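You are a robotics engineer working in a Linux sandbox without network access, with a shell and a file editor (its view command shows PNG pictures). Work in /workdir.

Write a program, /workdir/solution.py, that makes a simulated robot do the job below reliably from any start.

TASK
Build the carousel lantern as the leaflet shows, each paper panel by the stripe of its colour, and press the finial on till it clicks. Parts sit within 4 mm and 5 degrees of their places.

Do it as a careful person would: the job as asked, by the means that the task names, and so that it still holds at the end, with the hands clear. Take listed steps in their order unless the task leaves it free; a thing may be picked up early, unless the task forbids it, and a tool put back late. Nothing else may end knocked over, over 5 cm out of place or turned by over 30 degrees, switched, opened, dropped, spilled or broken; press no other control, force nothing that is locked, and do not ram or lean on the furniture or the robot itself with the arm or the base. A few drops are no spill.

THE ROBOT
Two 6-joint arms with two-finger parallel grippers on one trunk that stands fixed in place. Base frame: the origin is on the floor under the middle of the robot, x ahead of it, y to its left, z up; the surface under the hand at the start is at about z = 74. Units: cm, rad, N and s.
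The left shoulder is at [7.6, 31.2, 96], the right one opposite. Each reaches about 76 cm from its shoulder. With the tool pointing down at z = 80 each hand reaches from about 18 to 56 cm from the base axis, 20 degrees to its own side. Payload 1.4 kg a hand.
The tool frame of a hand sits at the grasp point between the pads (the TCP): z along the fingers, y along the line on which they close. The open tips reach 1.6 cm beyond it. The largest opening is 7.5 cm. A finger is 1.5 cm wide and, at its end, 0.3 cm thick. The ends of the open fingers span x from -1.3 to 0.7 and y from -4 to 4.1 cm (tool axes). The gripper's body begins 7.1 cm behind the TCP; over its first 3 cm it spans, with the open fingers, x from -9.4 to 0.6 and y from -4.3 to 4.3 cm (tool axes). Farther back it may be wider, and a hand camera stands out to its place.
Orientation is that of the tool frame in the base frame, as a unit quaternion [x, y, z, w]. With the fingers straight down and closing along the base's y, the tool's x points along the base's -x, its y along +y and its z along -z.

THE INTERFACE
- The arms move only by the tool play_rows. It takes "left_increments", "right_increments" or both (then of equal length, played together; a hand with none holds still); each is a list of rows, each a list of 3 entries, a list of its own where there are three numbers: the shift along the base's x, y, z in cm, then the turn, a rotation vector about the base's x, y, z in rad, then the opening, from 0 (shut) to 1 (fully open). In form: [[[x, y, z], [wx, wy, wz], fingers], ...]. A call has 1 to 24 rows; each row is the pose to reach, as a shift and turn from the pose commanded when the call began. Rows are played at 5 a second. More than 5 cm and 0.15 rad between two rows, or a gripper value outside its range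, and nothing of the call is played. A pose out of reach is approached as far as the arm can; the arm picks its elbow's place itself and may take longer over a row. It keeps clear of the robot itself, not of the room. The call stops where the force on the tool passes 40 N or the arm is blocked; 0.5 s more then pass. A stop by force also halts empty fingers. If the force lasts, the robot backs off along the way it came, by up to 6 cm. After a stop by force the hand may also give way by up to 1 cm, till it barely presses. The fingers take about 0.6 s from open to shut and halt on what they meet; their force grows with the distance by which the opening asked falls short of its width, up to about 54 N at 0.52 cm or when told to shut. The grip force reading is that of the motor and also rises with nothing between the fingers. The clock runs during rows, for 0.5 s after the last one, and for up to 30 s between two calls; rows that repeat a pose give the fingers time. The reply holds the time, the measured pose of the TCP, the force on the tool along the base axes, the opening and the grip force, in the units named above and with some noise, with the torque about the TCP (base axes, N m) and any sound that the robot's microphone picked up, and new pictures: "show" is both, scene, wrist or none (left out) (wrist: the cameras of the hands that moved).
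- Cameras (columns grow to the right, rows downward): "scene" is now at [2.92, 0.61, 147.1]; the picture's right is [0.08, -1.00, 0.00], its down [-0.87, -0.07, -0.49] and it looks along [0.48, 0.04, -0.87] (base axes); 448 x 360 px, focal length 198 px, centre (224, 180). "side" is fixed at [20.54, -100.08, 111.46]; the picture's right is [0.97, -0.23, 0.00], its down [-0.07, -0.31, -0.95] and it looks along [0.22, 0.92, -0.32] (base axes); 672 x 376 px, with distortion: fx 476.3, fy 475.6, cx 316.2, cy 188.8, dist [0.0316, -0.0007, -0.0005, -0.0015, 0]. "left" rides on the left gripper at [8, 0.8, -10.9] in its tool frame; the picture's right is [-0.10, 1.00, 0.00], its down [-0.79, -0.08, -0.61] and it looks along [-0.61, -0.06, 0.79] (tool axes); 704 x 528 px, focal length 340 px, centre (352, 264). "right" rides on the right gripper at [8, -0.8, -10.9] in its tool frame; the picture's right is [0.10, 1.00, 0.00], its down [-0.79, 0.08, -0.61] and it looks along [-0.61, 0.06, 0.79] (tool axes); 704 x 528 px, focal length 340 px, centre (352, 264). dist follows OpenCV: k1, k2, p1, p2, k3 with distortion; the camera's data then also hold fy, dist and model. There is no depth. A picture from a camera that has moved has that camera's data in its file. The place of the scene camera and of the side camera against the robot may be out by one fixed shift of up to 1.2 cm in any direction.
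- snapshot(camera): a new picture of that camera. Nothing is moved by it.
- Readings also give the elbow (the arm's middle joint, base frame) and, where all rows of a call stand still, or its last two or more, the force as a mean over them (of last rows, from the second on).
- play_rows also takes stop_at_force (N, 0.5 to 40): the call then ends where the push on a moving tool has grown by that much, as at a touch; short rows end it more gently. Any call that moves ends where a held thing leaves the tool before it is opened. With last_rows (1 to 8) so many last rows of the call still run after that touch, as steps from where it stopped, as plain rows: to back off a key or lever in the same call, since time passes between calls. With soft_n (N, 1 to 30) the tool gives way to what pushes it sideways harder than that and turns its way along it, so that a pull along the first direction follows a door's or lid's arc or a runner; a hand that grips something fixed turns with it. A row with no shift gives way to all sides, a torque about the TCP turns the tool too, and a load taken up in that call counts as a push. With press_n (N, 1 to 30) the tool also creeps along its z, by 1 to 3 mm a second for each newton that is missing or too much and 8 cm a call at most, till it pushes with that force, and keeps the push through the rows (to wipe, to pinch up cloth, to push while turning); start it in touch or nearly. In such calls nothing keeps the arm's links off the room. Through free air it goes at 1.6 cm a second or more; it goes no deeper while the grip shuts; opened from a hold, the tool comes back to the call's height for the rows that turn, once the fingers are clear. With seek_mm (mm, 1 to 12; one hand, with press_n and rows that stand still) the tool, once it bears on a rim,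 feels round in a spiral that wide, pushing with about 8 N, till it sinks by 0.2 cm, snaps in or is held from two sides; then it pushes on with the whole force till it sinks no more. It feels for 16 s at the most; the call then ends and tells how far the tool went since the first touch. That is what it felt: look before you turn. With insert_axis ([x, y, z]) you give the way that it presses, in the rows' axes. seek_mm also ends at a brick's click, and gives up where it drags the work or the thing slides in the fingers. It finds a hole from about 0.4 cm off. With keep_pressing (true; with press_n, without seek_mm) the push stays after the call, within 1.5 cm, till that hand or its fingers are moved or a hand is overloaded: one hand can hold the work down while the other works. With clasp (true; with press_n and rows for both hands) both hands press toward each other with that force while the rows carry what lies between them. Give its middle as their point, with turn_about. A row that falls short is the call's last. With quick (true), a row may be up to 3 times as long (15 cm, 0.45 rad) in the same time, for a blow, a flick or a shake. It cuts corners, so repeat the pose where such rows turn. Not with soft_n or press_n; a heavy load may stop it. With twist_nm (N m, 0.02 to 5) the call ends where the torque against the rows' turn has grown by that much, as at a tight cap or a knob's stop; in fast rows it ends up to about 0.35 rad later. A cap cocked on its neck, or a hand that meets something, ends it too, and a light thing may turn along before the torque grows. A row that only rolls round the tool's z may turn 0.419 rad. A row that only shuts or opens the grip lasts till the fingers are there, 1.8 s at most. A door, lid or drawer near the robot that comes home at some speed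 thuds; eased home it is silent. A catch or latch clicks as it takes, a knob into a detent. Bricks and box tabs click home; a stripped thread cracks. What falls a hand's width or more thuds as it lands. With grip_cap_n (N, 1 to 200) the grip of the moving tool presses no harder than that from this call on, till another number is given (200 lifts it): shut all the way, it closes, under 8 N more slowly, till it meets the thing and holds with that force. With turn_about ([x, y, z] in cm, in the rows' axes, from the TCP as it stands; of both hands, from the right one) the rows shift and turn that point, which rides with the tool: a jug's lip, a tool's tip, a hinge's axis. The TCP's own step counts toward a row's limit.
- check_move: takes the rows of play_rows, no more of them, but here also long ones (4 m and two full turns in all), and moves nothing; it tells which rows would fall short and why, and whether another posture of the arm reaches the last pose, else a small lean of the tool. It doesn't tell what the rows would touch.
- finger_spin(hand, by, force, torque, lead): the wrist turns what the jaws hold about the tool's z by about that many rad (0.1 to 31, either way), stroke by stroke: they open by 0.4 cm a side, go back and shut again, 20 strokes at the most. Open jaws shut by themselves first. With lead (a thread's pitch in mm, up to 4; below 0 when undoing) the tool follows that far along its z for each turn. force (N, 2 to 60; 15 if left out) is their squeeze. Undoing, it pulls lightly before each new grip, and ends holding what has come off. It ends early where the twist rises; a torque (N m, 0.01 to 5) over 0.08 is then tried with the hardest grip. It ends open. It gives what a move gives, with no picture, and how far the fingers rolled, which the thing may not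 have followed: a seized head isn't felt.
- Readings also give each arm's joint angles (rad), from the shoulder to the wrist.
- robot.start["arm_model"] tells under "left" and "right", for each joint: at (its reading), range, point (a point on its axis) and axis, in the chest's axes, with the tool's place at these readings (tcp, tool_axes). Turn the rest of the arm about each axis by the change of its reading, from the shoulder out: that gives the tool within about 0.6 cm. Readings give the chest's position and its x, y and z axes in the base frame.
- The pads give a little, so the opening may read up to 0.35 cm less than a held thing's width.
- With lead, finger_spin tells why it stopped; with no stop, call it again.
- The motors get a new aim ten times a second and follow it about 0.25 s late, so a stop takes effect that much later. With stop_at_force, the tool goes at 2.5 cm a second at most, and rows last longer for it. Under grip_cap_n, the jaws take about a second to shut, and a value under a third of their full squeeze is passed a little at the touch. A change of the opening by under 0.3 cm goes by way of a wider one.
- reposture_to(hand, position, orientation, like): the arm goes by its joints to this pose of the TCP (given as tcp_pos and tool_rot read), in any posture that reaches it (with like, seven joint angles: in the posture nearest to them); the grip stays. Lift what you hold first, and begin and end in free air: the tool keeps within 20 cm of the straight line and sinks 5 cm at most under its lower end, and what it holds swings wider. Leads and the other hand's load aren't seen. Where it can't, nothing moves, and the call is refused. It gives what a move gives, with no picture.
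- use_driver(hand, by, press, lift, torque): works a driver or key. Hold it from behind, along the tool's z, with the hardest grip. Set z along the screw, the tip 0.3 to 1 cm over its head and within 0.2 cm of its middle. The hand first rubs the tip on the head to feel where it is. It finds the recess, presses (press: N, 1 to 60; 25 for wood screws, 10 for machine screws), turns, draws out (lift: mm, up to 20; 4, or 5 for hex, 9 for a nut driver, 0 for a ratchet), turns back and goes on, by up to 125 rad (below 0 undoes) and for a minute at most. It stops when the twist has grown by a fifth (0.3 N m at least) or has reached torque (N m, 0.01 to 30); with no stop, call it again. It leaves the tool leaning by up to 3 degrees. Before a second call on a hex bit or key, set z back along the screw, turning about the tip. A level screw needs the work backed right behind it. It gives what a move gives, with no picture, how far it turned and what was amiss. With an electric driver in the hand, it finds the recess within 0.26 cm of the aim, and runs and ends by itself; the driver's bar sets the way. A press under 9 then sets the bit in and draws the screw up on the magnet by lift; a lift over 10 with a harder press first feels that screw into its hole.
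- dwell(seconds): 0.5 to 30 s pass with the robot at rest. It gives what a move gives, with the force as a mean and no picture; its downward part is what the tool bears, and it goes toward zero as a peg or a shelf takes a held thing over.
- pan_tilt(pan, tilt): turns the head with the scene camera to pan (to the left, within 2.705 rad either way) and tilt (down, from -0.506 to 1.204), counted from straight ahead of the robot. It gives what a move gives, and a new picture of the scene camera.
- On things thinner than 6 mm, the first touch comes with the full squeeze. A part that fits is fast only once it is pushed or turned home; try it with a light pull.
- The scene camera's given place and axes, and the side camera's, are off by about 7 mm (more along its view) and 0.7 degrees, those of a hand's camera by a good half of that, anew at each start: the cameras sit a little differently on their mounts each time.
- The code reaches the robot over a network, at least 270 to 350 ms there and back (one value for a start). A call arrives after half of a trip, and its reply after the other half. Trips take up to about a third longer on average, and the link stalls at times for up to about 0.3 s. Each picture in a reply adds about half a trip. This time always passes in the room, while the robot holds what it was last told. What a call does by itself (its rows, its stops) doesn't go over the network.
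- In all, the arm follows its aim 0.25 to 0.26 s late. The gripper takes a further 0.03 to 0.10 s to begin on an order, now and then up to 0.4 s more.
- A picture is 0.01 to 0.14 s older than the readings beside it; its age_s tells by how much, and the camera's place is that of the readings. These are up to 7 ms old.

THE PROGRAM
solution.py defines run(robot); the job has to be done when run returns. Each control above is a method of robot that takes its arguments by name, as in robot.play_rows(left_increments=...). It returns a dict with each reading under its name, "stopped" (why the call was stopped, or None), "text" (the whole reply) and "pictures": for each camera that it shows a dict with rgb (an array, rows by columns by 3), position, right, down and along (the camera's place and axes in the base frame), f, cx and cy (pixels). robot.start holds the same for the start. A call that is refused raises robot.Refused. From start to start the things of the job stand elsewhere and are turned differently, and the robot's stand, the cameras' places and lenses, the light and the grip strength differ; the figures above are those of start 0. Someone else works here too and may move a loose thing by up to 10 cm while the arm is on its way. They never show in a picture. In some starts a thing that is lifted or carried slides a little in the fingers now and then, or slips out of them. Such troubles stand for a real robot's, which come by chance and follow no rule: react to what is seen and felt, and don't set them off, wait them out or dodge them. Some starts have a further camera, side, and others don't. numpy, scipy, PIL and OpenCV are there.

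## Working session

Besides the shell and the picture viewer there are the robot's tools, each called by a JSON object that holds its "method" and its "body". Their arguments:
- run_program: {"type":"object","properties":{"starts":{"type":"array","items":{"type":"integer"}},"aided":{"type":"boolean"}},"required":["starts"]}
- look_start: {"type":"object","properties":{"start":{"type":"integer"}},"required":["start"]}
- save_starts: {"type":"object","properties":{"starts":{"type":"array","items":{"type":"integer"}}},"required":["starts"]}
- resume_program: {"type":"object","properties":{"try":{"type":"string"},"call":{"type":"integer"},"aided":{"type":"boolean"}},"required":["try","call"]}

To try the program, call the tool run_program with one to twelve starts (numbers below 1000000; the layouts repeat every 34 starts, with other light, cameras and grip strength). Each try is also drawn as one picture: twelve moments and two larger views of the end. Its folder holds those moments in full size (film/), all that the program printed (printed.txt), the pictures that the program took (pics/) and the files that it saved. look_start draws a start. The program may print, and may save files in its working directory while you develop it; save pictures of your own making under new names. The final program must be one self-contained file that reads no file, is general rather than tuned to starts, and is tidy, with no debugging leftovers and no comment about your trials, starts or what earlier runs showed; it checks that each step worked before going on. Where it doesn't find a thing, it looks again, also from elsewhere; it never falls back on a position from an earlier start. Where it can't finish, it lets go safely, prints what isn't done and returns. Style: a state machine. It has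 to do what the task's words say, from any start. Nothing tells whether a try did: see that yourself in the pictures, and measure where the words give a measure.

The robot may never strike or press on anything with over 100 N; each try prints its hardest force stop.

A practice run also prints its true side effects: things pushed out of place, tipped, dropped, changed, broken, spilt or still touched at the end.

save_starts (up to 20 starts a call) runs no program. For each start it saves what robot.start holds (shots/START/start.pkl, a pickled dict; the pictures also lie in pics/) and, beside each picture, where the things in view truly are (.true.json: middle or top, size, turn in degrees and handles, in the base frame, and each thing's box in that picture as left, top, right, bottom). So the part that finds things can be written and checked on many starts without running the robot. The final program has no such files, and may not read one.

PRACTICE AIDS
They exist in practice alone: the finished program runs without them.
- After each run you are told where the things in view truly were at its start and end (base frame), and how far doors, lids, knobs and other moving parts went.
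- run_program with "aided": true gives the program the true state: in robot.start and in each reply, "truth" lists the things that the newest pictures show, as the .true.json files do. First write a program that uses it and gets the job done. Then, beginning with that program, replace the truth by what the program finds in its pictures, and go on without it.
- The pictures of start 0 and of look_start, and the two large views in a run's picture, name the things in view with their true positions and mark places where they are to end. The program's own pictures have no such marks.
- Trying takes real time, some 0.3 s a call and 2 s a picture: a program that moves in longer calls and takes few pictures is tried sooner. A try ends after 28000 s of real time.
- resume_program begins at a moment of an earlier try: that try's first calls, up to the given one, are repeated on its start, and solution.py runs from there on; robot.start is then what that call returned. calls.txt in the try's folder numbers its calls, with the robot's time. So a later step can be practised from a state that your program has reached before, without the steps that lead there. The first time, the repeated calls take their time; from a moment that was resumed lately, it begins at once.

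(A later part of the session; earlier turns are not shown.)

```bash
cd /workdir && cat src/vision.py
```

```text
# ---------------------------------------------------------------- pictures

def tone_match(hsv, tone):
    """How well (0 to 1) colours fit tones, given as rows of TONE_TABLE."""
    off = np.abs((hsv[..., 0] - tone[..., 0] + 180.0) % 360.0 - 180.0)
    fit = np.minimum((tone[..., 1] - off) / 6.0,
                     np.minimum(hsv[..., 1] - tone[..., 2], hsv[..., 2] - tone[..., 4]) / 0.1)
    fit = np.minimum(fit, np.minimum(tone[..., 3] - hsv[..., 1], tone[..., 5] - hsv[..., 2]) / 0.1)
    return np.clip(fit + 0.5, 0.0, 1.0)


def open_ended(table):
    table = table.copy()
    table[:, [2, 4]] -= table[:, [2, 4]] <= 0.0
    table[:, [3, 5]] += table[:, [3, 5]] >= 1.0
    return table


TONE_LIMITS = open_ended(TONE_TABLE)
LEAST_OUTLINE, SEARCH_REACH = 45.0, 40.0      # pixels
SURPRISE = 25.0                               # the misfit beyond which a thing counts as moved
FAIR_FIT, GOOD_FIT = 0.4, 0.62                # shares of an outline that lie on edges of the picture


def sample(image, uv, border=0.0):
    uv = uv.astype(np.float32)
    return cv2.remap(image, uv[..., 0], uv[..., 1], cv2.INTER_LINEAR, borderValue=border)


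def camera_pose(data):
    axes = np.array([data["right"], data["down"], data["along"]], float).T
    return pose(data["position"], Rotation.from_matrix(axes).as_matrix())


class Picture:
    """A picture, and the finding and measuring of things in it."""

    def __init__(self, world, camera, data, grey_part):
        self.world, self.camera = world, camera
        self.focal, self.centre = data["f"], np.array([data["cx"] - 0.5, data["cy"] - 0.5])
        rgb = np.asarray(data["rgb"], np.float32) / 255.0
        self.size = np.array(rgb.shape[1::-1])
        grey = self.project(apply(inv(camera.pose()), grey_part))
        cast = np.median(sample(rgb, np.clip(grey, 1, self.size - 2)[None])[0], 0) + 0.02
        burnt = np.clip((rgb.min(2, keepdims=True) - 0.85) / 0.1, 0.0, 1.0)
        self.rgb = rgb * (burnt + (1 - burnt) * np.clip(cast[1] / cast, 0.87, 1.15) ** 0.8).astype(np.float32)
        self.hsv = cv2.cvtColor(self.rgb, cv2.COLOR_RGB2HSV)
        self.maps = {}

    def project(self, points):
        return points[..., :2] / np.maximum(points[..., 2:], 0.5) * self.focal + self.centre

    def inside(self, uv, border=4):
        return ((uv > border) & (uv < self.size - 1 - border)).all(-1)

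    def tone_map(self, tone, blur):
        key = (tone, round(blur, 1))
        if key not in self.maps:
            if (tone, 0) not in self.maps:
                self.maps[tone, 0] = tone_match(self.hsv, TONE_LIMITS[tone])
            self.maps[key] = cv2.GaussianBlur(self.maps[tone, 0], (0, 0), max(blur, 0.3))
        return self.maps[key]

    def hidden(self, points, body):
        """Which of these points the arms hide, or things other than this body and its riders."""
        eye = self.camera.pose()[:3, 3]
        others = Solids([(b.shape, b.pose()) for b in self.world.things() if not b.rides_on(body)])
        balls = np.vstack([arm.balls() for arm in self.world.arms])
        balls = balls[np.linalg.norm(balls[:, :3] - eye, axis=1) > balls[:, 3] + 2.5]
        return others.hide(points, eye, 0.04) | balls_hide(balls, points, eye, 0.15)

    # ---- the search by colour

    def colour_score(self, spots, poses, blur):
        """For many poses of a body in the camera's frame: how well its spots' colours fit (up to 1)."""
        score = np.zeros(len(poses))
        for k in range(0, len(poses), 10000):
            some = poses[k:k + 10000].astype(np.float32)
            uv = self.project(spots[:, :3].astype(np.float32) @ some[:, :3, :3].transpose(0, 2, 1) + some[:, None, :3, 3])
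            for tone in np.unique(spots[:, 3]).astype(int):
                alike = spots[:, 3] == tone
                score[k:k + 10000] += sample(self.tone_map(tone, blur), uv[:, alike], 0.1) @ spots[alike, 4]
        return score / np.maximum(spots[:, 4], 0.0).sum()

    def likeliest(self, body, poses, step, count=4):
        """The few poses, some steps apart, at which the colours fit best and the body would be in sight."""
        seen, spots = inv(self.camera.pose()) @ poses, spots_of(body)
        framed = self.inside(self.project(seen[:, :3, 3])) & (seen[:, 2, 3] > 6.0)
        poses, seen, found = poses[framed], seen[framed], []
        if len(poses):
            score = self.colour_score(spots, seen, min(0.3 * step * self.focal / np.median(seen[:, 2, 3]), 5.0))
            while len(found) < count and score.max() > 0.25:
                T, best = poses[score.argmax()], float(score.max())
                score[np.linalg.norm(poses[:, :3, 3] - T[:3, 3], axis=1) < 2.0 + step] = 0.0
                if self.hidden(apply(T, spots[spots[:, 4] > 0, :3]), body).mean() < 0.7:
                    found.append((best, T))
        return found

    def colour_fit(self, spots, seen, doubt):
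        """The best fit by colour near a pose in the camera's frame, and its score."""
        root = np.linalg.cholesky(doubt)
        g = np.eye(3)[:2] @ seen[:3, :3] * self.focal / max(seen[2, 3], 5.0)
        rows = np.vstack([np.hstack([np.tile(v, (len(spots), 1)), np.cross(spots[:, :3], v)]) for v in g]) @ root
        spread = rows.T @ rows / len(rows)
        width = max(math.sqrt(np.trace(spread)) / 2, 1.0)
        tries = RANDOM.normal(size=(1500, 6)) * 1.3
        while True:
            twists = tries @ root.T
            poses = np.tile(np.eye(4), (len(tries), 1, 1))
            poses[:, :3, :3] = Rotation.from_rotvec(twists[:, 3:]).as_matrix()
            poses[:, :3, 3] = twists[:, :3] + np.cross(twists[:, 3:], twists[:, :3]) / 2
            poses = seen @ poses
            score = self.colour_score(spots, poses, min(width / 2, 6.0) if width > 1.0 else 0.5)
            order = np.argsort(0.004 * np.square(tries).sum(1) - score)
            if width <= 1.0:
                return poses[order[0]], float(score[order[0]])
            width /= 1.4
            jitter = np.linalg.cholesky(np.linalg.inv(4 * np.eye(6) + 3 * spread / width ** 2))
            tries = np.repeat(tries[order[:25]], 24, 0) + RANDOM.normal(size=(600, 6)) @ jitter.T

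    # ---- the measuring by edges

    def outline(self, body, seen):
        """The edge points of a body and its snug riders that are in sight when it has this pose in the camera's frame."""
        eye, family, edges = inv(seen)[:3, 3], body.family(), []
        for k, (member, T) in enumerate(family):
            if member is body or member.is_snug:
                own = member.shape.edges(apply(inv(T), eye))
                edges.append(np.hstack([apply(T, own[:, :3]), own[:, 3:6] @ T[:3, :3].T, own[:, 6:9] @ T[:3, :3].T,
                                        own[:, 9:] + [0, 300 * k]]))
        edges = np.vstack(edges)
        points = apply(seen, edges[:, :3])
        edges = edges[self.inside(self.project(points)) & (points[:, 2] > 3.0)]
        edges = edges[~Solids([(member.shape, T) for member, T in family]).hide(edges[:, :3], eye, -0.015)]
        return Outline(self, edges[~self.hidden(apply(self.camera.pose() @ seen, edges[:, :3]), body)], seen)

    def fit(self, body, prior, doubt):
        """The body's pose in the camera's frame by its edges, with the outline there; None if it is out of sight."""
        seen, search = prior, doubt
        outline = self.outline(body, seen)
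        if outline.length() < LEAST_OUTLINE:
            return None
        if outline.spread(search) > SEARCH_REACH / 3:
            spots = spots_of(body)
            spots = spots[~self.hidden(apply(self.camera.pose() @ prior, spots[:, :3]), body)]
            if np.maximum(spots[:, 4], 0.0).sum() > 3.0:
                seen = self.colour_fit(spots, seen, doubt)[0]
                search = np.linalg.inv(np.linalg.inv(doubt) + outline.stiffness() / 3.0 ** 2)
                outline = self.outline(body, seen)
        for _ in range(2):
            if outline.length() >= LEAST_OUTLINE and outline.spread(search) > 1.0:
                seen = seen @ screw(outline.best_shift(search, SEARCH_REACH))
                search = np.linalg.inv(np.linalg.inv(search) + outline.stiffness() / 1.0 ** 2)
                outline = self.outline(body, seen)
        if outline.length() < LEAST_OUTLINE:
            return None
        firmness = np.linalg.inv(doubt)
        for width in (1.6, 1.2, 0.9, 0.7):
            information, pull, _ = outline.match(width)
            seen = seen @ screw(np.linalg.solve(information + firmness, pull + firmness @ unscrew(inv(seen) @ prior)))
            outline = Outline(self, outline.edges, seen)
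        return seen, outline

    def locate(self, body, least=FAIR_FIT):
        """Measures a body where it is thought to be, give or take its leeway, and updates the world with it.

        Gives True if it is there, False if it is not, and None where too little of it is in sight.
        """
        near, far = body.leeway()
        sighting = Sighting(self, body, near)
        if sighting.seen is None:
            return None
        if sighting.found < max(GOOD_FIT, least) or sighting.has_moved:
            wider = Sighting(self, body, near + far)
            if wider.found > max(GOOD_FIT, sighting.found + 0.08) and wider.length > 0.6 * sighting.length:
                sighting = wider
        self.last = (sighting.found, sighting.surprise, sighting.length)  #D
        if sighting.has_moved and sighting.length < 2 * LEAST_OUTLINE:
            return None
        if sighting.found < max(least, GOOD_FIT * sighting.has_moved):
            return False
        sighting.take_in()
        return True


def spots_of(body):
    """The coloured spots of a body and its riders."""
    return np.vstack([np.hstack([apply(T, member.shape.spots[:, :3]), member.shape.spots[:, 3:]])
                      for member, T in body.family()])


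class Sighting:
    """What a picture tells of a body that may have moved by so much (a covariance) since it was last seen."""

    def __init__(self, picture, body, leeway):
        self.picture, self.body, self.leeway = picture, body, leeway
        self.seen, self.found = None, 0.0
        prior = inv(picture.camera.pose()) @ body.pose()
        doubt = body.world.doubt(picture.camera, body)
        fit = picture.fit(body, prior, doubt + leeway)
        if fit is not None:
            self.seen, outline = fit
            self.information, self.pull, self.found = outline.match(0.7)
            told = self.information @ unscrew(inv(prior) @ self.seen) + self.pull
            self.jump = (np.linalg.solve(self.information + np.linalg.inv(doubt + leeway), told)
                         - np.linalg.solve(self.information + np.linalg.inv(doubt), told))
            self.has_moved, self.length = told @ self.jump > SURPRISE, outline.length()
            self.surprise = told @ self.jump  #D

    def take_in(self):
        world, slots = self.body.world, self.body.slots
        if self.has_moved:
            world.covariance[slots, slots] += self.leeway
        world.measure(self.picture.camera, self.body, self.seen, self.information, self.pull)


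class Outline:
    """Edge points as a picture shows them, and how they would move with the body."""

    def __init__(self, picture, edges, seen):
        self.picture, self.edges = picture, edges
        R, points = seen[:3, :3], apply(seen, edges[:, :3])
        self.uv = picture.project(points)
        along = (picture.project(points + 0.01 * edges[:, 3:6] @ R.T) - self.uv) * 100.0
        self.step = np.linalg.norm(along, axis=1) + 1e-9
        self.along = along / self.step[:, None]
        self.normal = self.along[:, ::-1] * [-1.0, 1.0]
        inward = picture.project(points + 0.01 * edges[:, 6:9] @ R.T) - self.uv
        self.normal *= np.where((inward * self.normal).sum(1) < 0.0, -1.0, 1.0)[:, None]
        tilt = -(self.normal * points[:, :2]).sum(1) / points[:, 2]
        g = np.column_stack([self.normal, tilt]) @ R * (picture.focal / points[:, 2:])
        self.rows = np.hstack([g, np.cross(edges[:, :3], g)])
        self.number = np.unique(edges[:, 10], return_inverse=True)[1]
        self.weight = np.minimum(self.step, 5.0) / np.maximum(self.crowd(), 1.0) ** 3

    def crowd(self):
        """More than 1 for points that lie too near to another edge to be told from it."""
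        crowd = np.ones(len(self.uv))
        if len(self.uv):
            i, j = cKDTree(self.uv).query_pairs(5.0, output_type="ndarray").T
            close = ((self.number[i] != self.number[j]) & (np.abs((self.along[i] * self.along[j]).sum(1)) > 0.9)
                     & (np.abs(((self.uv[i] - self.uv[j]) * self.normal[i]).sum(1)) < 2.2))
            crowd[i[close]] = crowd[j[close]] = 2.0
        return crowd

    def length(self):
        return float(self.weight.sum())

    def stiffness(self):
        return (self.rows.T * self.weight) @ self.rows / self.length()

    def spread(self, doubt):
        return math.sqrt(np.percentile(((self.rows @ doubt) * self.rows).sum(1), 90))

    def profiles(self, reach, step, some=slice(None)):
        """Across each edge point: offsets, the contrast there, and how much it looks like this edge."""
        pad = int(round(2.0 / step))
        count = int(math.ceil(reach / step))
        offsets = np.arange(-count - pad, count + pad + 1) * step
        uv = self.uv[some, None] + offsets[:, None] * self.normal[some, None]
        colours = sum(sample(self.picture.rgb, uv + shift * self.along[some, None]) for shift in (-1.2, 0, 1.2)) / 3
        rise = colours[:, pad + 1:len(offsets) - pad + 1] - colours[:, pad - 1:-pad - 1]
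        contrast = np.linalg.norm(rise, axis=2) / (2 * step) * self.picture.inside(uv[:, pad:-pad], 1)
        tone = tone_match(cv2.cvtColor(colours[:, 2 * pad:], cv2.COLOR_RGB2HSV),
                          TONE_LIMITS[self.edges[some, 9].astype(int), None])
        peak = contrast >= cv2.dilate(contrast, np.ones((1, 3), np.uint8))
        self.blind = (colours.min((1, 2)) > 0.85) | (colours.max((1, 2)) < 0.07)
        return offsets[pad:-pad], contrast, peak * contrast / (contrast + 0.03) * (0.3 + 0.7 * tone)

    def best_shift(self, doubt, reach):
        """The twist within this doubt that lays the outline best on the picture's edges."""
        some = np.unique(np.searchsorted(np.cumsum(self.weight), (np.arange(220) + 0.5) * self.length() / 220))
        root = np.linalg.cholesky(doubt)
        rows = self.rows[some] @ root
        width = min(self.spread(doubt), reach / 3)
        offsets, _, likeness = self.profiles(3.5 * width + 2.0, 1.0, some)
        likeness = np.square(likeness).astype(np.float32)
        spread = rows.T @ rows / len(rows)
        tries = np.vstack([np.zeros(6), RANDOM.normal(size=(2500, 6)) * 1.2])
        width = max(width / 2.5, 0.8)
        while True:
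            span = int(2 * width) + 1
            padded = np.pad(likeness, ((0, 0), (span, span)))
            table = np.max([padded[:, k:k + len(offsets)] * math.exp(-0.5 * ((k - span) / width) ** 2)
                            for k in range(2 * span + 1)], 0)
            at = np.clip(np.rint(tries @ rows.T - offsets[0]).astype(int), 0, len(offsets) - 1)
            score = table[np.arange(len(rows)), at].mean(1) - 0.004 * np.square(tries).sum(1)
            best = tries[np.argsort(-score)[:30]]
            if width <= 0.6:
                return root @ best[0]
            width /= 1.35
            jitter = np.linalg.cholesky(np.linalg.inv(4 * np.eye(6) + 2 * spread / width ** 2))
            tries = np.vstack([best, np.repeat(best, 25, 0) + RANDOM.normal(size=(750, 6)) @ jitter.T])

    def match(self, width):
        """What the nearest edges in the picture tell of the pose, and the share of points that have one."""
        offsets, contrast, likeness = self.profiles(2.5 * width + 0.5, 0.5)
        at = (likeness * np.exp(-0.5 * (offsets / (1.5 * width)) ** 2))[:, 1:-1].argmax(1) + 1
        k = np.arange(len(at))
        a, b, c = contrast[k, at - 1], contrast[k, at], contrast[k, at + 1]
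        self.miss = offsets[at] + np.clip(0.25 * (a - c) / np.minimum(a - 2 * b + c, -1e-6), -0.3, 0.3)
        self.sure = np.clip((likeness[k, at] - 0.1) / 0.3, 0.0, 1.0)
        weight = self.weight * self.sure / (1 + (self.miss / (0.6 * width)) ** 2) ** 2 / (4.0 * 0.35 ** 2)
        rows = np.column_stack([self.rows, self.miss])
        shared = np.zeros((self.number.max() + 1, 7))
        np.add.at(shared, self.number, rows * weight[:, None])
        total = (rows.T * weight) @ rows - (shared.T / (np.bincount(self.number, weight) + 1 / 0.25 ** 2)) @ shared
        hits = self.sure * (np.abs(self.miss) < 0.9)
        found = float(self.weight @ hits / (self.weight @ (1 - 0.7 * self.blind * (1 - hits))))
        return total[:6, :6], total[:6, 6], found
```

```bash
cd /workdir && cat src/arm.py src/plan.py
```

```text
# ---------------------------------------------------------------- one arm

OPEN = 7.5
BACKLASH = np.array([3.6, 1.4, 0.4, 0.4, 1.9, 1.0]) * 1e-3
FRICTION = np.array([7.0, 21.0, 16.0, 14.0, 10.0, 9.0]) * 1e-3      # how far a joint trails its aim
DROOP = np.array([0.0, -3.0, -2.5, 0.0, 0.0, 0.0]) * 1e-3            # the aim at which a joint is unstrained
PULSE = np.array([15.0, 31.0, 22.0, 21.0, 16.0, 12.0]) * 1e-3       # the least pulse of the aim that moves a joint
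PULSE_GAIN = np.array([0.35, 0.58, 0.5, 0.47, 0.36, 0.25])          # the share of the rest that the joint follows
SCATTER = np.array([1.8, 2.5, 2.7, 1.5, 1.1, 0.8]) * 1e-3           # how far it is off after a pulse
STIFFNESS = np.array([80.0, 80.0, 80.0, 10.0, 10.0, 10.0]) * 100    # N cm / rad
FEELERS = [1, 3, 4]
SAG = np.array([0.9, 1.1, 4.5, 13.0]) * 1e-3
SLACK = 2e-3
BENDING = np.array([3.0, 2.5, 2.0, 3.0, 5.0, 2.0]) * 1e-3


def finger_balls():
    """Balls that fill a finger whose pad is the plane y = 0."""
    rows = []
    for z, radius in ((1.38, 0.22), (0.95, 0.22), (0.5, 0.25), (0.0, 0.25), (-0.5, 0.28), (-1.1, 0.35),
                      (-1.8, 0.5), (-2.7, 0.7), (-3.8, 0.95), (-5.0, 1.1), (-6.1, 1.15)):
        far = np.interp(z, (-5.1, -4.1, -1.8, 0.0, 1.6), (-9.5, -6.3, -3.2, -1.5, -0.6)) + radius
        count = int((0.7 - radius - far) / (1.5 * radius)) + 2
        rows += [(x, radius, z, radius) for x in np.linspace(far, 0.7 - radius, count)]
    return np.array(rows)


FINGER_BALLS = finger_balls()
PALM_BALLS = np.array([(x, y, -8.4, 1.5) for x in (-0.9, -3.2, -5.6, -7.9) for y in (-3.2, -1.1, 1.1, 3.2)]
                      + [(-0.1, y, -6.8, 0.85) for y in np.linspace(-3.6, 3.6, 9)]
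                      + [(x, y, -7.1, 0.9) for x in (-1.6, -3.1, -4.6, -6.1, -7.6) for y in (-1.3, 0, 1.3)]
                      + [(-4.4, 0, -11.5, 3.2), (-4.4, 0, -14.5, 3.1), (-4.4, 0, -17.5, 3.1)]
                      + [(x, 0, -13.2 + 0.1 * x, 0.9) for x in (0.0, 1.7, 3.4, 5.1)])


def gravity_torques(hand, q):
    _, p, axes = chain(hand, q)
    centres = np.array([(p[1] + p[2]) / 2, (p[2] + p[3]) / 2, (p[3] + p[4]) / 2, p[4] - 5.3 * axes[5]])
    weights = np.array([1.5, 1.0, 0.45, 1.2]) * 0.0981
    levers = [weights[j - 1:] @ (centres[j - 1:] - p[j]) for j in range(1, 5)]
    return np.array([lever[0] * axis[1] - lever[1] * axis[0] for lever, axis in zip(levers, axes[1:])])


def moved_balls(T, balls):
    return np.column_stack([apply(T, balls[:, :3]), balls[:, 3]])


class Arm:
    """What an arm's readings mean, and how to aim it so that it truly arrives."""

    def __init__(self, rig, hand):
        self.rig, self.world, self.hand = rig, rig.world, hand
        self.world.arms.append(self)
        self.mount = Body(self.world, hand + " mount")
        self.world.put(self.mount, pose(shoulder(hand)), [1.5, 1.5, 1.0, 0.007, 0.007, 0.0])
        self.slots = self.world.reserve(self, 22)
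        self.errors = np.concatenate([np.zeros(6), SAG, BACKLASH, np.zeros(6)])
        sigma = np.concatenate([[0.025, 0.025, 0.025, 0.05, 0.04, 0.05], 0.4 * SAG + 4e-4,
                                0.25 * BACKLASH + 2e-4, [SLACK] * 6])
        self.world.covariance[self.slots, self.slots] = np.diag(sigma ** 2)
        self.camera = Body(self.world, hand + " camera")
        self.world.put(self.camera, camera_mount(hand), [0.25, 0.25, 0.6, 0.008, 0.008, 0.008], self)
        self.read = self.joints_in(rig.robot.start)
        self.aim = self.read.copy()
        self.play, self.lean = np.zeros(6), np.zeros(6)
        self.trail, self.pulse = np.array([DROOP + FRICTION, DROOP - FRICTION]), np.array([PULSE, PULSE])
        self.grip, self.opening, self.held = OPEN, OPEN, None
        self.refresh()
        self.world.measure(None, self, self.tool, np.diag([1.5, 1.5, 1.5, 0, 0, 0]), np.zeros(6))

    # ---- as a node of the world

    def basis(self, q, play):
        G = np.zeros((6, 22))
        G[:, :6] = G[:, 16:] = np.eye(6)
        G[1:5, 6:10] = np.diag(gravity_torques(self.hand, q))
        G[:, 10:16] = -np.diag(play)
        return G

    def refresh(self):
        G = self.basis(self.read, self.play)
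        self.joints = self.read + G @ self.errors
        self.offset = self.mount.local @ pose(-shoulder(self.hand))
        self.tool, points, axes = self.chain(self.joints)
        self.twists = np.vstack([np.cross(points, axes).T, axes.T]) @ G

    def chain(self, q):
        T, points, axes = chain(self.hand, q)
        return self.offset @ T, apply(self.offset, points), axes @ self.offset[:3, :3].T

    def tool_at(self, q):
        return self.offset @ forward(self.hand, q)

    def joints_for(self, tool):
        return inverse(self.hand, inv(self.offset) @ tool)

    def pose(self):
        return self.tool

    def jacobian(self):
        J = self.mount.jacobian()
        J[:, self.slots] = self.twists
        return J

    def correct(self, step):
        self.errors += step[self.slots]
        self.refresh()

    def hand_balls(self, opening):
        fingers = [(FINGER_BALLS + [0, opening / 2, 0, 0]) * [1, side, 1, 1] for side in (-1, 1)]
        return np.vstack(fingers + [PALM_BALLS, [8.3, 0.8 * SIDE[self.hand], -12.2, 2.0]])

    def balls(self, q=None, local=None):
        """Balls that fill the arm, and those given in the tool's frame, with these joints."""
        T, p, axes = self.chain(self.joints if q is None else q)
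        links = [(*(p[1] + share * (p[2] - p[1])), 4.5) for share in (0.5, 0.75, 1.0)]
        links += [(*(p[3] + share * (p[2] + 5.0 * UP - p[3])), 4.2) for share in (0.0, 0.2, 0.4, 0.6, 0.8, 1.0)]
        links.append((*(p[4] + 7.0 * axes[4] + 0.3 * (p[3] - p[4])), 4.6))
        return np.vstack([moved_balls(T, self.hand_balls(self.opening) if local is None else local), links])

    # ---- readings

    def joints_in(self, reply):
        """The joints as read, from all that a reply tells of them."""
        q = joints_from_reading(self.hand, reply[self.hand + "_joint angles"])
        T = forward(self.hand, q)
        turn = Rotation.from_quat(reply[self.hand + "_tool_rot"]).as_matrix()
        miss = np.concatenate([reply[self.hand + "_tcp_pos"] - T[:3, 3], rotvec(turn @ T[:3, :3].T)])
        trust = np.repeat([1 / 0.015, 1 / 0.0014], 3)
        J = jacobian(self.hand, q) * trust[:, None]
        return q + np.linalg.solve(J.T @ J + np.eye(6) / 0.0012 ** 2, J.T @ (miss * trust))

    def note(self, read, play=None):
        """Takes in a new reading; what the model cannot explain fades as the arm moves on."""
        change = read - self.read
        self.play = np.clip(self.play + change / BACKLASH, -1, 1) if play is None else play
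        keep = math.exp(-np.abs(change).max() / 0.3)
        slack = slice(self.slots.stop - 6, self.slots.stop)
        P = self.world.covariance
        P[slack] *= keep
        P[:, slack] *= keep
        P[slack, slack] += np.diag((1 - keep ** 2) * SLACK ** 2 + np.minimum(0.15 * np.abs(change), 5e-4) ** 2)
        self.errors[16:] *= keep
        self.read = read
        self.refresh()

    def calm(self):
        """The aim that leaves all joints at rest where they are."""
        return self.read + self.trail.mean(0)

    # ---- moving

    def send(self, aims, **options):
        """Plays rows that aim at these joints; false if the arm was stopped or fell short."""
        for k in range(0, len(aims), 24):
            start = forward(self.hand, self.aim)
            poses = [forward(self.hand, q) for q in aims[k:k + 24]]
            rows = [[(T[:3, 3] - start[:3, 3]).tolist(), rotvec(T[:3, :3] @ start[:3, :3].T).tolist(),
                     self.grip / OPEN] for T in poses]
            reply = self.rig.call("play_rows", **{self.hand + "_increments": rows}, **options)
            self.aim = aims[k:k + 24][-1].copy()
            self.reply = reply
            if reply["stopped"] or "out of reach" in reply["text"]:
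                self.note(self.joints_in(reply))
                self.aim, self.lean = self.read.copy(), np.zeros(6)
                return False
        return True

    def in_steps(self, aims):
        """The same aims, with rows put in between where one would be too long."""
        rows, last = [], self.aim
        for q in aims:
            A, B = forward(self.hand, last), forward(self.hand, q)
            count = int(max(distance(A, B) / 4.8, angle(A, B) / 0.144)) + 1
            rows += [last + (q - last) * (k + 1) / count for k in range(count)]
            last = q
        return rows

    def follow(self, path, rest=1, free=True):
        """Takes the true joints along a path, a row for each point, leading each joint by its friction."""
        aims, last, play = [], self.joints, self.play.copy()
        edge, stretch = last.copy(), np.zeros(6)
        for q in path:
            going = np.abs(q - edge) > 0.0015
            lean = np.where(going, np.sign(q - edge), self.lean)
            stretch = np.where(lean == self.lean, stretch, 0.0) + np.abs(q - last)
            edge = np.where(going, q, edge)
            play, self.lean, last = np.where(going, lean, play), lean, q
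            aims.append(q - self.basis(q, play) @ self.errors + ((1 + np.outer([1, -1], lean)) * self.trail).mean(0))
        before = self.read
        if not self.send(self.in_steps(aims) + [aims[-1]] * rest):
            return False
        read = self.joints_in(self.reply)
        self.note(read, np.where(stretch > 0.012, play, np.clip(self.play + (read - before) / BACKLASH, -1, 1)))
        if free:
            which = (self.lean < 0).astype(int), np.arange(6)
            news = np.clip(self.aim - self.read - self.trail[which], -0.5 * FRICTION, 0.5 * FRICTION)
            self.trail[which] += 0.2 * (stretch > 0.03) * news
        else:
            self.strained()
        return True

    def strained(self):
        """A push bends the arm in ways that its readings do not show."""
        slack = slice(self.slots.stop - 6, self.slots.stop)
        self.world.covariance[slack, slack] += np.diag(np.square(BENDING))

    def line(self, goal, step=1.0, start=None):
        """The joints along a straight way of the tool, or None if it leaves the arm's reach."""
        start = self.tool if start is None else start
        count = int(max(distance(start, goal) / step, angle(start, goal) / (0.04 * step))) + 1
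        path = [self.joints_for(between(start, goal, (k + 1) / count)) for k in range(count)]
        return path if min(map(joint_margin, path)) > 0.0 else None

    def glide(self, goal, step=1.0, **options):
        path = self.line(goal, step)
        return path is not None and self.follow(path, **options)

    def nudge(self, change):
        """Knocks some joints on by small steps, with one short pulse of their aims, and leaves all calm."""
        way = np.sign(change) * (np.abs(change) > 3e-4)
        wanted = np.abs(way) * (change + BACKLASH * (way - self.play))
        which = (way < 0).astype(int), np.arange(6)
        calm, before = self.calm(), self.read
        self.lean = np.zeros(6)
        if not self.send(self.in_steps([calm, calm + way * self.pulse[which] + wanted / PULSE_GAIN, calm + wanted])):
            return False
        self.note(self.joints_in(self.reply))
        log('    nudge', wanted * 1e3, (self.read - before) * 1e3, self.pulse[which] * 1e3)  #D
        short = way * (wanted - self.read + before) / PULSE_GAIN
        self.pulse[which] = np.clip(self.pulse[which] + 0.3 * short, 0.6 * PULSE, 1.6 * PULSE)
        return True

    def levers(self, point):
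        """How a frame that rides on the tool shifts and turns with each joint."""
        J = jacobian(self.hand, self.joints)
        J[:3] -= hat(self.tool[:3, :3] @ point[:3, 3]) @ J[3:]
        return J

    def fall(self, point):
        """The shift of such a frame when the shoulder alone lowers it by 1 cm."""
        J = self.levers(point)
        return -J[:3, 1] / J[2, 1]

    def miss(self, point, goal, tolerance, height=0.0):
        """How far such a frame is from its goal, and what each joint does about it, in tolerances.

        With a height, it is to be so far up the arc on which the shoulder would lower it to the goal.
        """
        here, skew = self.tool @ point, np.eye(6)
        error = np.concatenate([goal[:3, 3] - here[:3, 3], rotvec(goal[:3, :3] @ here[:3, :3].T)])
        if height:
            error[:3] -= height * self.fall(point)
            skew[:2, 2] = self.fall(point)[:2]
        weigh = np.kron(np.eye(2), goal[:3, :3].T) @ skew / np.asarray(tolerance, float)[:, None]
        return weigh @ error, weigh @ self.levers(point)

    def is_at(self, *target):
        return np.abs(self.miss(*target)[0]).max() <= 1.0

    def settle(self, *target, tries=5):
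        """Nudges the joints that help most until the frame is within the tolerance (in the goal's axes)."""
        for _ in range(tries):
            if self.is_at(*target):
                break
            error, J = self.miss(*target)
            options = []
            for used in list(itertools.product((0.0, 1.0), repeat=6))[1:]:
                A = J * used
                change = np.linalg.solve(A.T @ A + np.eye(6) / 0.03 ** 2, A.T @ error)
                change *= min(1.0, 0.02 / max(np.abs(change).max(), 1e-9))
                risk = np.square(A).sum(0) @ (SCATTER ** 2 + np.square(0.25 * change))
                options.append((np.square(error - A @ change).sum() + risk, change))
            if not self.nudge(min(options, key=lambda option: option[0])[1]):
                break
        return self.is_at(*target)

    def feel(self, point, shifts, step=0.2):
        """Takes such a frame through small shifts with only the shoulder and the soft wrist, ready for a touch."""
        J, path, last = self.levers(point)[:3, FEELERS], [], np.zeros(3)
        for shift in shifts:
            for s in np.linspace(last, shift, int(np.linalg.norm(shift - last) / step) + 2)[1:]:
                path.append(self.joints + np.eye(6)[:, FEELERS] @ np.linalg.solve(J, s))
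            last = shift
        self.lean = np.zeros(6)
        return self.follow(path, free=False)

    def fingers(self, width, force=None):
        """Opens or shuts the grip to this width, with the arm at rest."""
        self.grip = min(width, OPEN)
        options = {} if force is None else {"grip_cap_n": force}
        if self.send([self.aim] * (4 if width == 0.0 else 2), **options):
            self.note(self.joints_in(self.reply))


class Rig:
    """The robot with its two arms and its cameras."""

    def __init__(self, robot):
        self.robot, self.world = robot, World()
        self.arms = [Arm(self, hand) for hand in HANDS]
        self.head = Body(self.world, "scene camera")
        self.heard = ""

    def call(self, name, **arguments):
        reply = getattr(self.robot, name)(**arguments)
        self.heard += " ".join(line for line in reply["text"].splitlines() if "click" in line)
        for arm in self.arms:
            arm.opening = float(reply[arm.hand + "_opening"])
            if arm.hand + "_increments" not in arguments:
                read = arm.joints_in(reply)
                if distance(forward(arm.hand, read), forward(arm.hand, arm.read)) > 0.06:
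                    arm.note(read)
        return reply

    def other(self, arm):
        return self.arms[1 - self.arms.index(arm)]

    def look(self, arm):
        data = self.robot.snapshot(camera=arm.hand)["pictures"][arm.hand]
        read = inverse(arm.hand, camera_pose(data) @ inv(camera_mount(arm.hand)))
        if read is not None and np.abs(read - arm.read).max() < 0.05:
            arm.note(read)
        rail = [(0.3, y, z) for y in np.linspace(-3, 3, 13) for z in (-7.6, -8.2, -8.8)]
        return Picture(self.world, arm.camera, data, apply(arm.tool, rail))

    def look_from_above(self):
        data = self.robot.snapshot(camera="scene")["pictures"]["scene"]
        self.world.put(self.head, camera_pose(data), [0.5, 0.5, 0.8, 0.012, 0.012, 0.012])
        slab = [(x, y, 86.0) for x in range(6, 15, 2) for y in range(-16, 17, 4)]
        return Picture(self.world, self.head, data, np.array(slab))


# ---------------------------------------------------------------- keeping clear of things

SAFE = 1.3
BACK_OFF = 4.0


def backed_off(tool, by=BACK_OFF):
    return tool @ pose((0, 0, -by))


def shape_balls(shape):
    """Balls that roughly fill a shape's solids."""
    rows = []
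    for *centre, hx, hy, hz, is_round in shape.solids:
        half = np.array([hx, hy, hz])
        radius = max(half.min(), 0.2)
        spans = np.maximum(half - radius, 0.0)
        steps = [np.linspace(-s, s, int(math.ceil(2 * s / max(1.4 * radius, 1.2) - 0.01)) + 1) for s in spans]
        points = np.array(list(itertools.product(*steps)))
        if is_round:
            points[:, :2] *= np.minimum(1.0, spans[0] / (np.hypot(*points[:, :2].T) + 1e-9))[:, None]
        rows.append(np.column_stack([points + centre, np.full(len(points), radius)]))
    return np.vstack(rows)


def balls_gap(a, b):
    return float((cdist(a[:, :3], b[:, :3]) - a[:, 3:] - b[:, 3]).min(initial=99.0))


class Room:
    """The room that one arm has, with a given opening of its grip and what it carries."""

    def __init__(self, arm, opening=None, load=None, ignore=(), partner=None, extra=()):
        self.arm = arm
        things = [b for b in arm.world.things() if not b.rides_on(arm) and b not in ignore]
        self.solids = Solids([(b.shape, b.pose()) for b in things] + list(extra))
        self.local = arm.hand_balls(arm.opening if opening is None else opening)
        self.local[:, 3] += np.clip(-0.07 * self.local[:, 2], 0.0, 0.5)
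        if load is not None:
            self.local = np.vstack([self.local, moved_balls(load[1], shape_balls(load[0]))])
        self.partner = arm.rig.other(arm).balls() if partner is None else partner

    @classmethod
    def now(cls, arm, **options):
        return cls(arm, load=None if arm.held is None else (arm.held.shape, arm.held.local), **options)

    def gap(self, q):
        if joint_margin(q) < 0.02:
            return -9.0
        balls = self.arm.balls(q, self.local)
        return min(self.solids.gap(balls), balls_gap(balls, self.partner) - 1.2)

    def gap_at(self, *tools):
        return min(self.gap(self.arm.joints_for(T)) for T in tools)

    def way_out(self, tool):
        """A pose straight behind this one where the hand has room, or as much as it gets."""
        best, best_gap = None, -math.inf
        for by in np.arange(BACK_OFF, 13.0):
            gap = self.gap_at(backed_off(tool, by))
            if gap > best_gap + 0.15:
                best, best_gap = backed_off(tool, by), gap
            if gap > SAFE + 0.2 or gap < best_gap - 0.3:
                break
        return best

    @staticmethod
    def span(a, b):
        """At most how far anything on the arm travels between two postures."""
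        return float(np.linalg.norm((b - a) * [55, 55, 50, 36, 30, 16]))

    def is_free(self, a, b, ends):
        length, done = self.span(a, b), 0.0
        while done < length:
            q = a + (b - a) * done / length
            need = min([SAFE] + [gap - 0.2 + 0.04 * self.span(q, end) for end, gap in ends])
            gap = self.gap(q)
            if gap < need:
                return False
            done += max(1.0, gap - 0.5)
        return True

    def route(self, start, goal):
        """Postures to go by in straight joint moves (two random trees that meet), or None."""
        ends = [(q, min(self.gap(q), SAFE)) for q in (start, goal)]
        if self.is_free(start, goal, ends):
            return [start, goal]
        trees = [[[start]], [[goal]]]
        for attempt in range(500):
            grown, waiting = trees[attempt % 2], trees[1 - attempt % 2]
            if attempt < 6:
                branch = grown[0]
                T = self.arm.tool_at(branch[0])
                q = self.arm.joints_for(shifted(T, (5 * UP, -6 * T[:3, 2], 10 * UP)[attempt // 2]))
            else:
                branch = grown[RANDOM.integers(len(grown))]
                q = branch[-1] + RANDOM.normal(size=6) * [0.2, 0.2, 0.25, 0.3, 0.25, 0.4] * RANDOM.uniform(0.2, 1.3)
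            if self.gap(q) > min(SAFE, ends[attempt % 2][1]) and self.is_free(branch[-1], q, ends):
                grown.append(branch + [q])
                for far in sorted(waiting, key=lambda b: self.span(b[-1], q))[:3]:
                    if self.is_free(q, far[-1], ends):
                        way = grown[-1] + far[::-1]
                        return self.shortened(way[::-1] if attempt % 2 else way, ends)
        return None

    def shortened(self, way, ends):
        for _ in range(3):
            k = 1
            while k < len(way) - 1:
                nearer = (way[k - 1] + 2 * way[k] + way[k + 1]) / 4
                if self.is_free(way[k - 1], way[k + 1], ends):
                    del way[k]
                    continue
                if self.is_free(way[k - 1], nearer, ends) and self.is_free(nearer, way[k + 1], ends):
                    way[k] = nearer
                k += 1
        return way

    def paced(self, way):
        """A point for each row along a route: slower near things, at corners and at the ends."""
        path = []
        for a, b in zip(way, way[1:]):
            A, B = self.arm.tool_at(a), self.arm.tool_at(b)
            length = max(distance(A, B), 0.6 * self.span(a, b), 32 * angle(A, B), 1e-3)
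            done = 0.0
            while done < length:
                room = self.gap(a + (b - a) * done / length)
                done += min(4.3, 1.2 + 1.2 * max(room, 0.0), 1.5 + done, 0.8 + 0.55 * (length - done))
                path.append(a + (b - a) * min(done / length, 1.0))
        return path


def viewpoint(hand, target, reach, azimuth, slant, offside):
    """The tool pose whose camera sees the target from this far, this much off the fingers' direction."""
    ray = np.array([math.sin(slant) * math.cos(azimuth), math.sin(slant) * math.sin(azimuth), -math.cos(slant)])
    R = down(azimuth, slant - offside)
    return pose(target - reach * ray - R @ camera_mount(hand)[:3, 3], R)


def strain(q):
    """A cost for postures near the joints' ends or with the arm stretched out."""
    margin = joint_margin(q)
    return math.inf if margin < 0.05 else 6.0 * max(0.0, 0.3 - margin) ** 2 / 0.09


def share_in_sight(arm, q, points, solids, partner):
    """The share of these points that the arm's camera would see from this posture."""
    camera = arm.tool_at(q) @ arm.camera.local
    seen, eye = apply(inv(camera), points), camera[:3, 3]
    balls = np.vstack([arm.balls(q), partner])
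    balls = balls[np.linalg.norm(balls[:, :3] - eye, axis=1) > balls[:, 3] + 2.5]
    framed = (np.abs(seen[:, :2]) < seen[:, 2:] * [0.95, 0.7]).all(1)
    return float(np.mean(framed & ~balls_hide(balls, points, eye, 0.4) & ~solids.hide(points, eye, 0.0)))


def best_view(arm, points, reach, wish, through=(), partner=None, extra=()):
    """A free posture from which the camera sees these points; `wish` prices its azimuth and slant."""
    room = Room.now(arm, partner=partner, extra=extra)
    solids = Solids([(b.shape, b.pose()) for b in arm.world.things() if b not in through])
    options = []
    for azimuth, slant in itertools.product(np.arange(-180, 180, 15) * DEGREE, np.arange(12, 85, 9) * DEGREE):
        price = wish(azimuth, slant)
        for scale, offside in itertools.product((0.85, 1.0, 1.2, 1.45, 1.8), (8, 22, 36)) if price < 12 else ():
            q = arm.joints_for(viewpoint(arm.hand, points.mean(0), scale * reach, azimuth, slant, offside * DEGREE))
            if strain(q) < math.inf:
                options.append((price + strain(q) + 3 * abs(math.log(scale)) + 0.01 * room.span(q, arm.joints), q))
    best, best_cost = None, math.inf
    for cost, q in sorted(options, key=lambda option: option[0]):
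        if cost >= best_cost:
            break
        if room.gap(q) > SAFE + 0.4:
            cost += 8 * (1 - share_in_sight(arm, q, points, solids, room.partner))
            if cost < best_cost:
                best, best_cost = q, cost
    return best


def liking(azimuth=None, slant=45 * DEGREE, weight=1.0):
    """A wish for views from about this direction."""
    def price(a, s):
        off = 0.0 if azimuth is None else wrap(a - azimuth)
        return weight * (np.square(off / 0.5) + np.square((s - slant) / 0.3))
    return price
```

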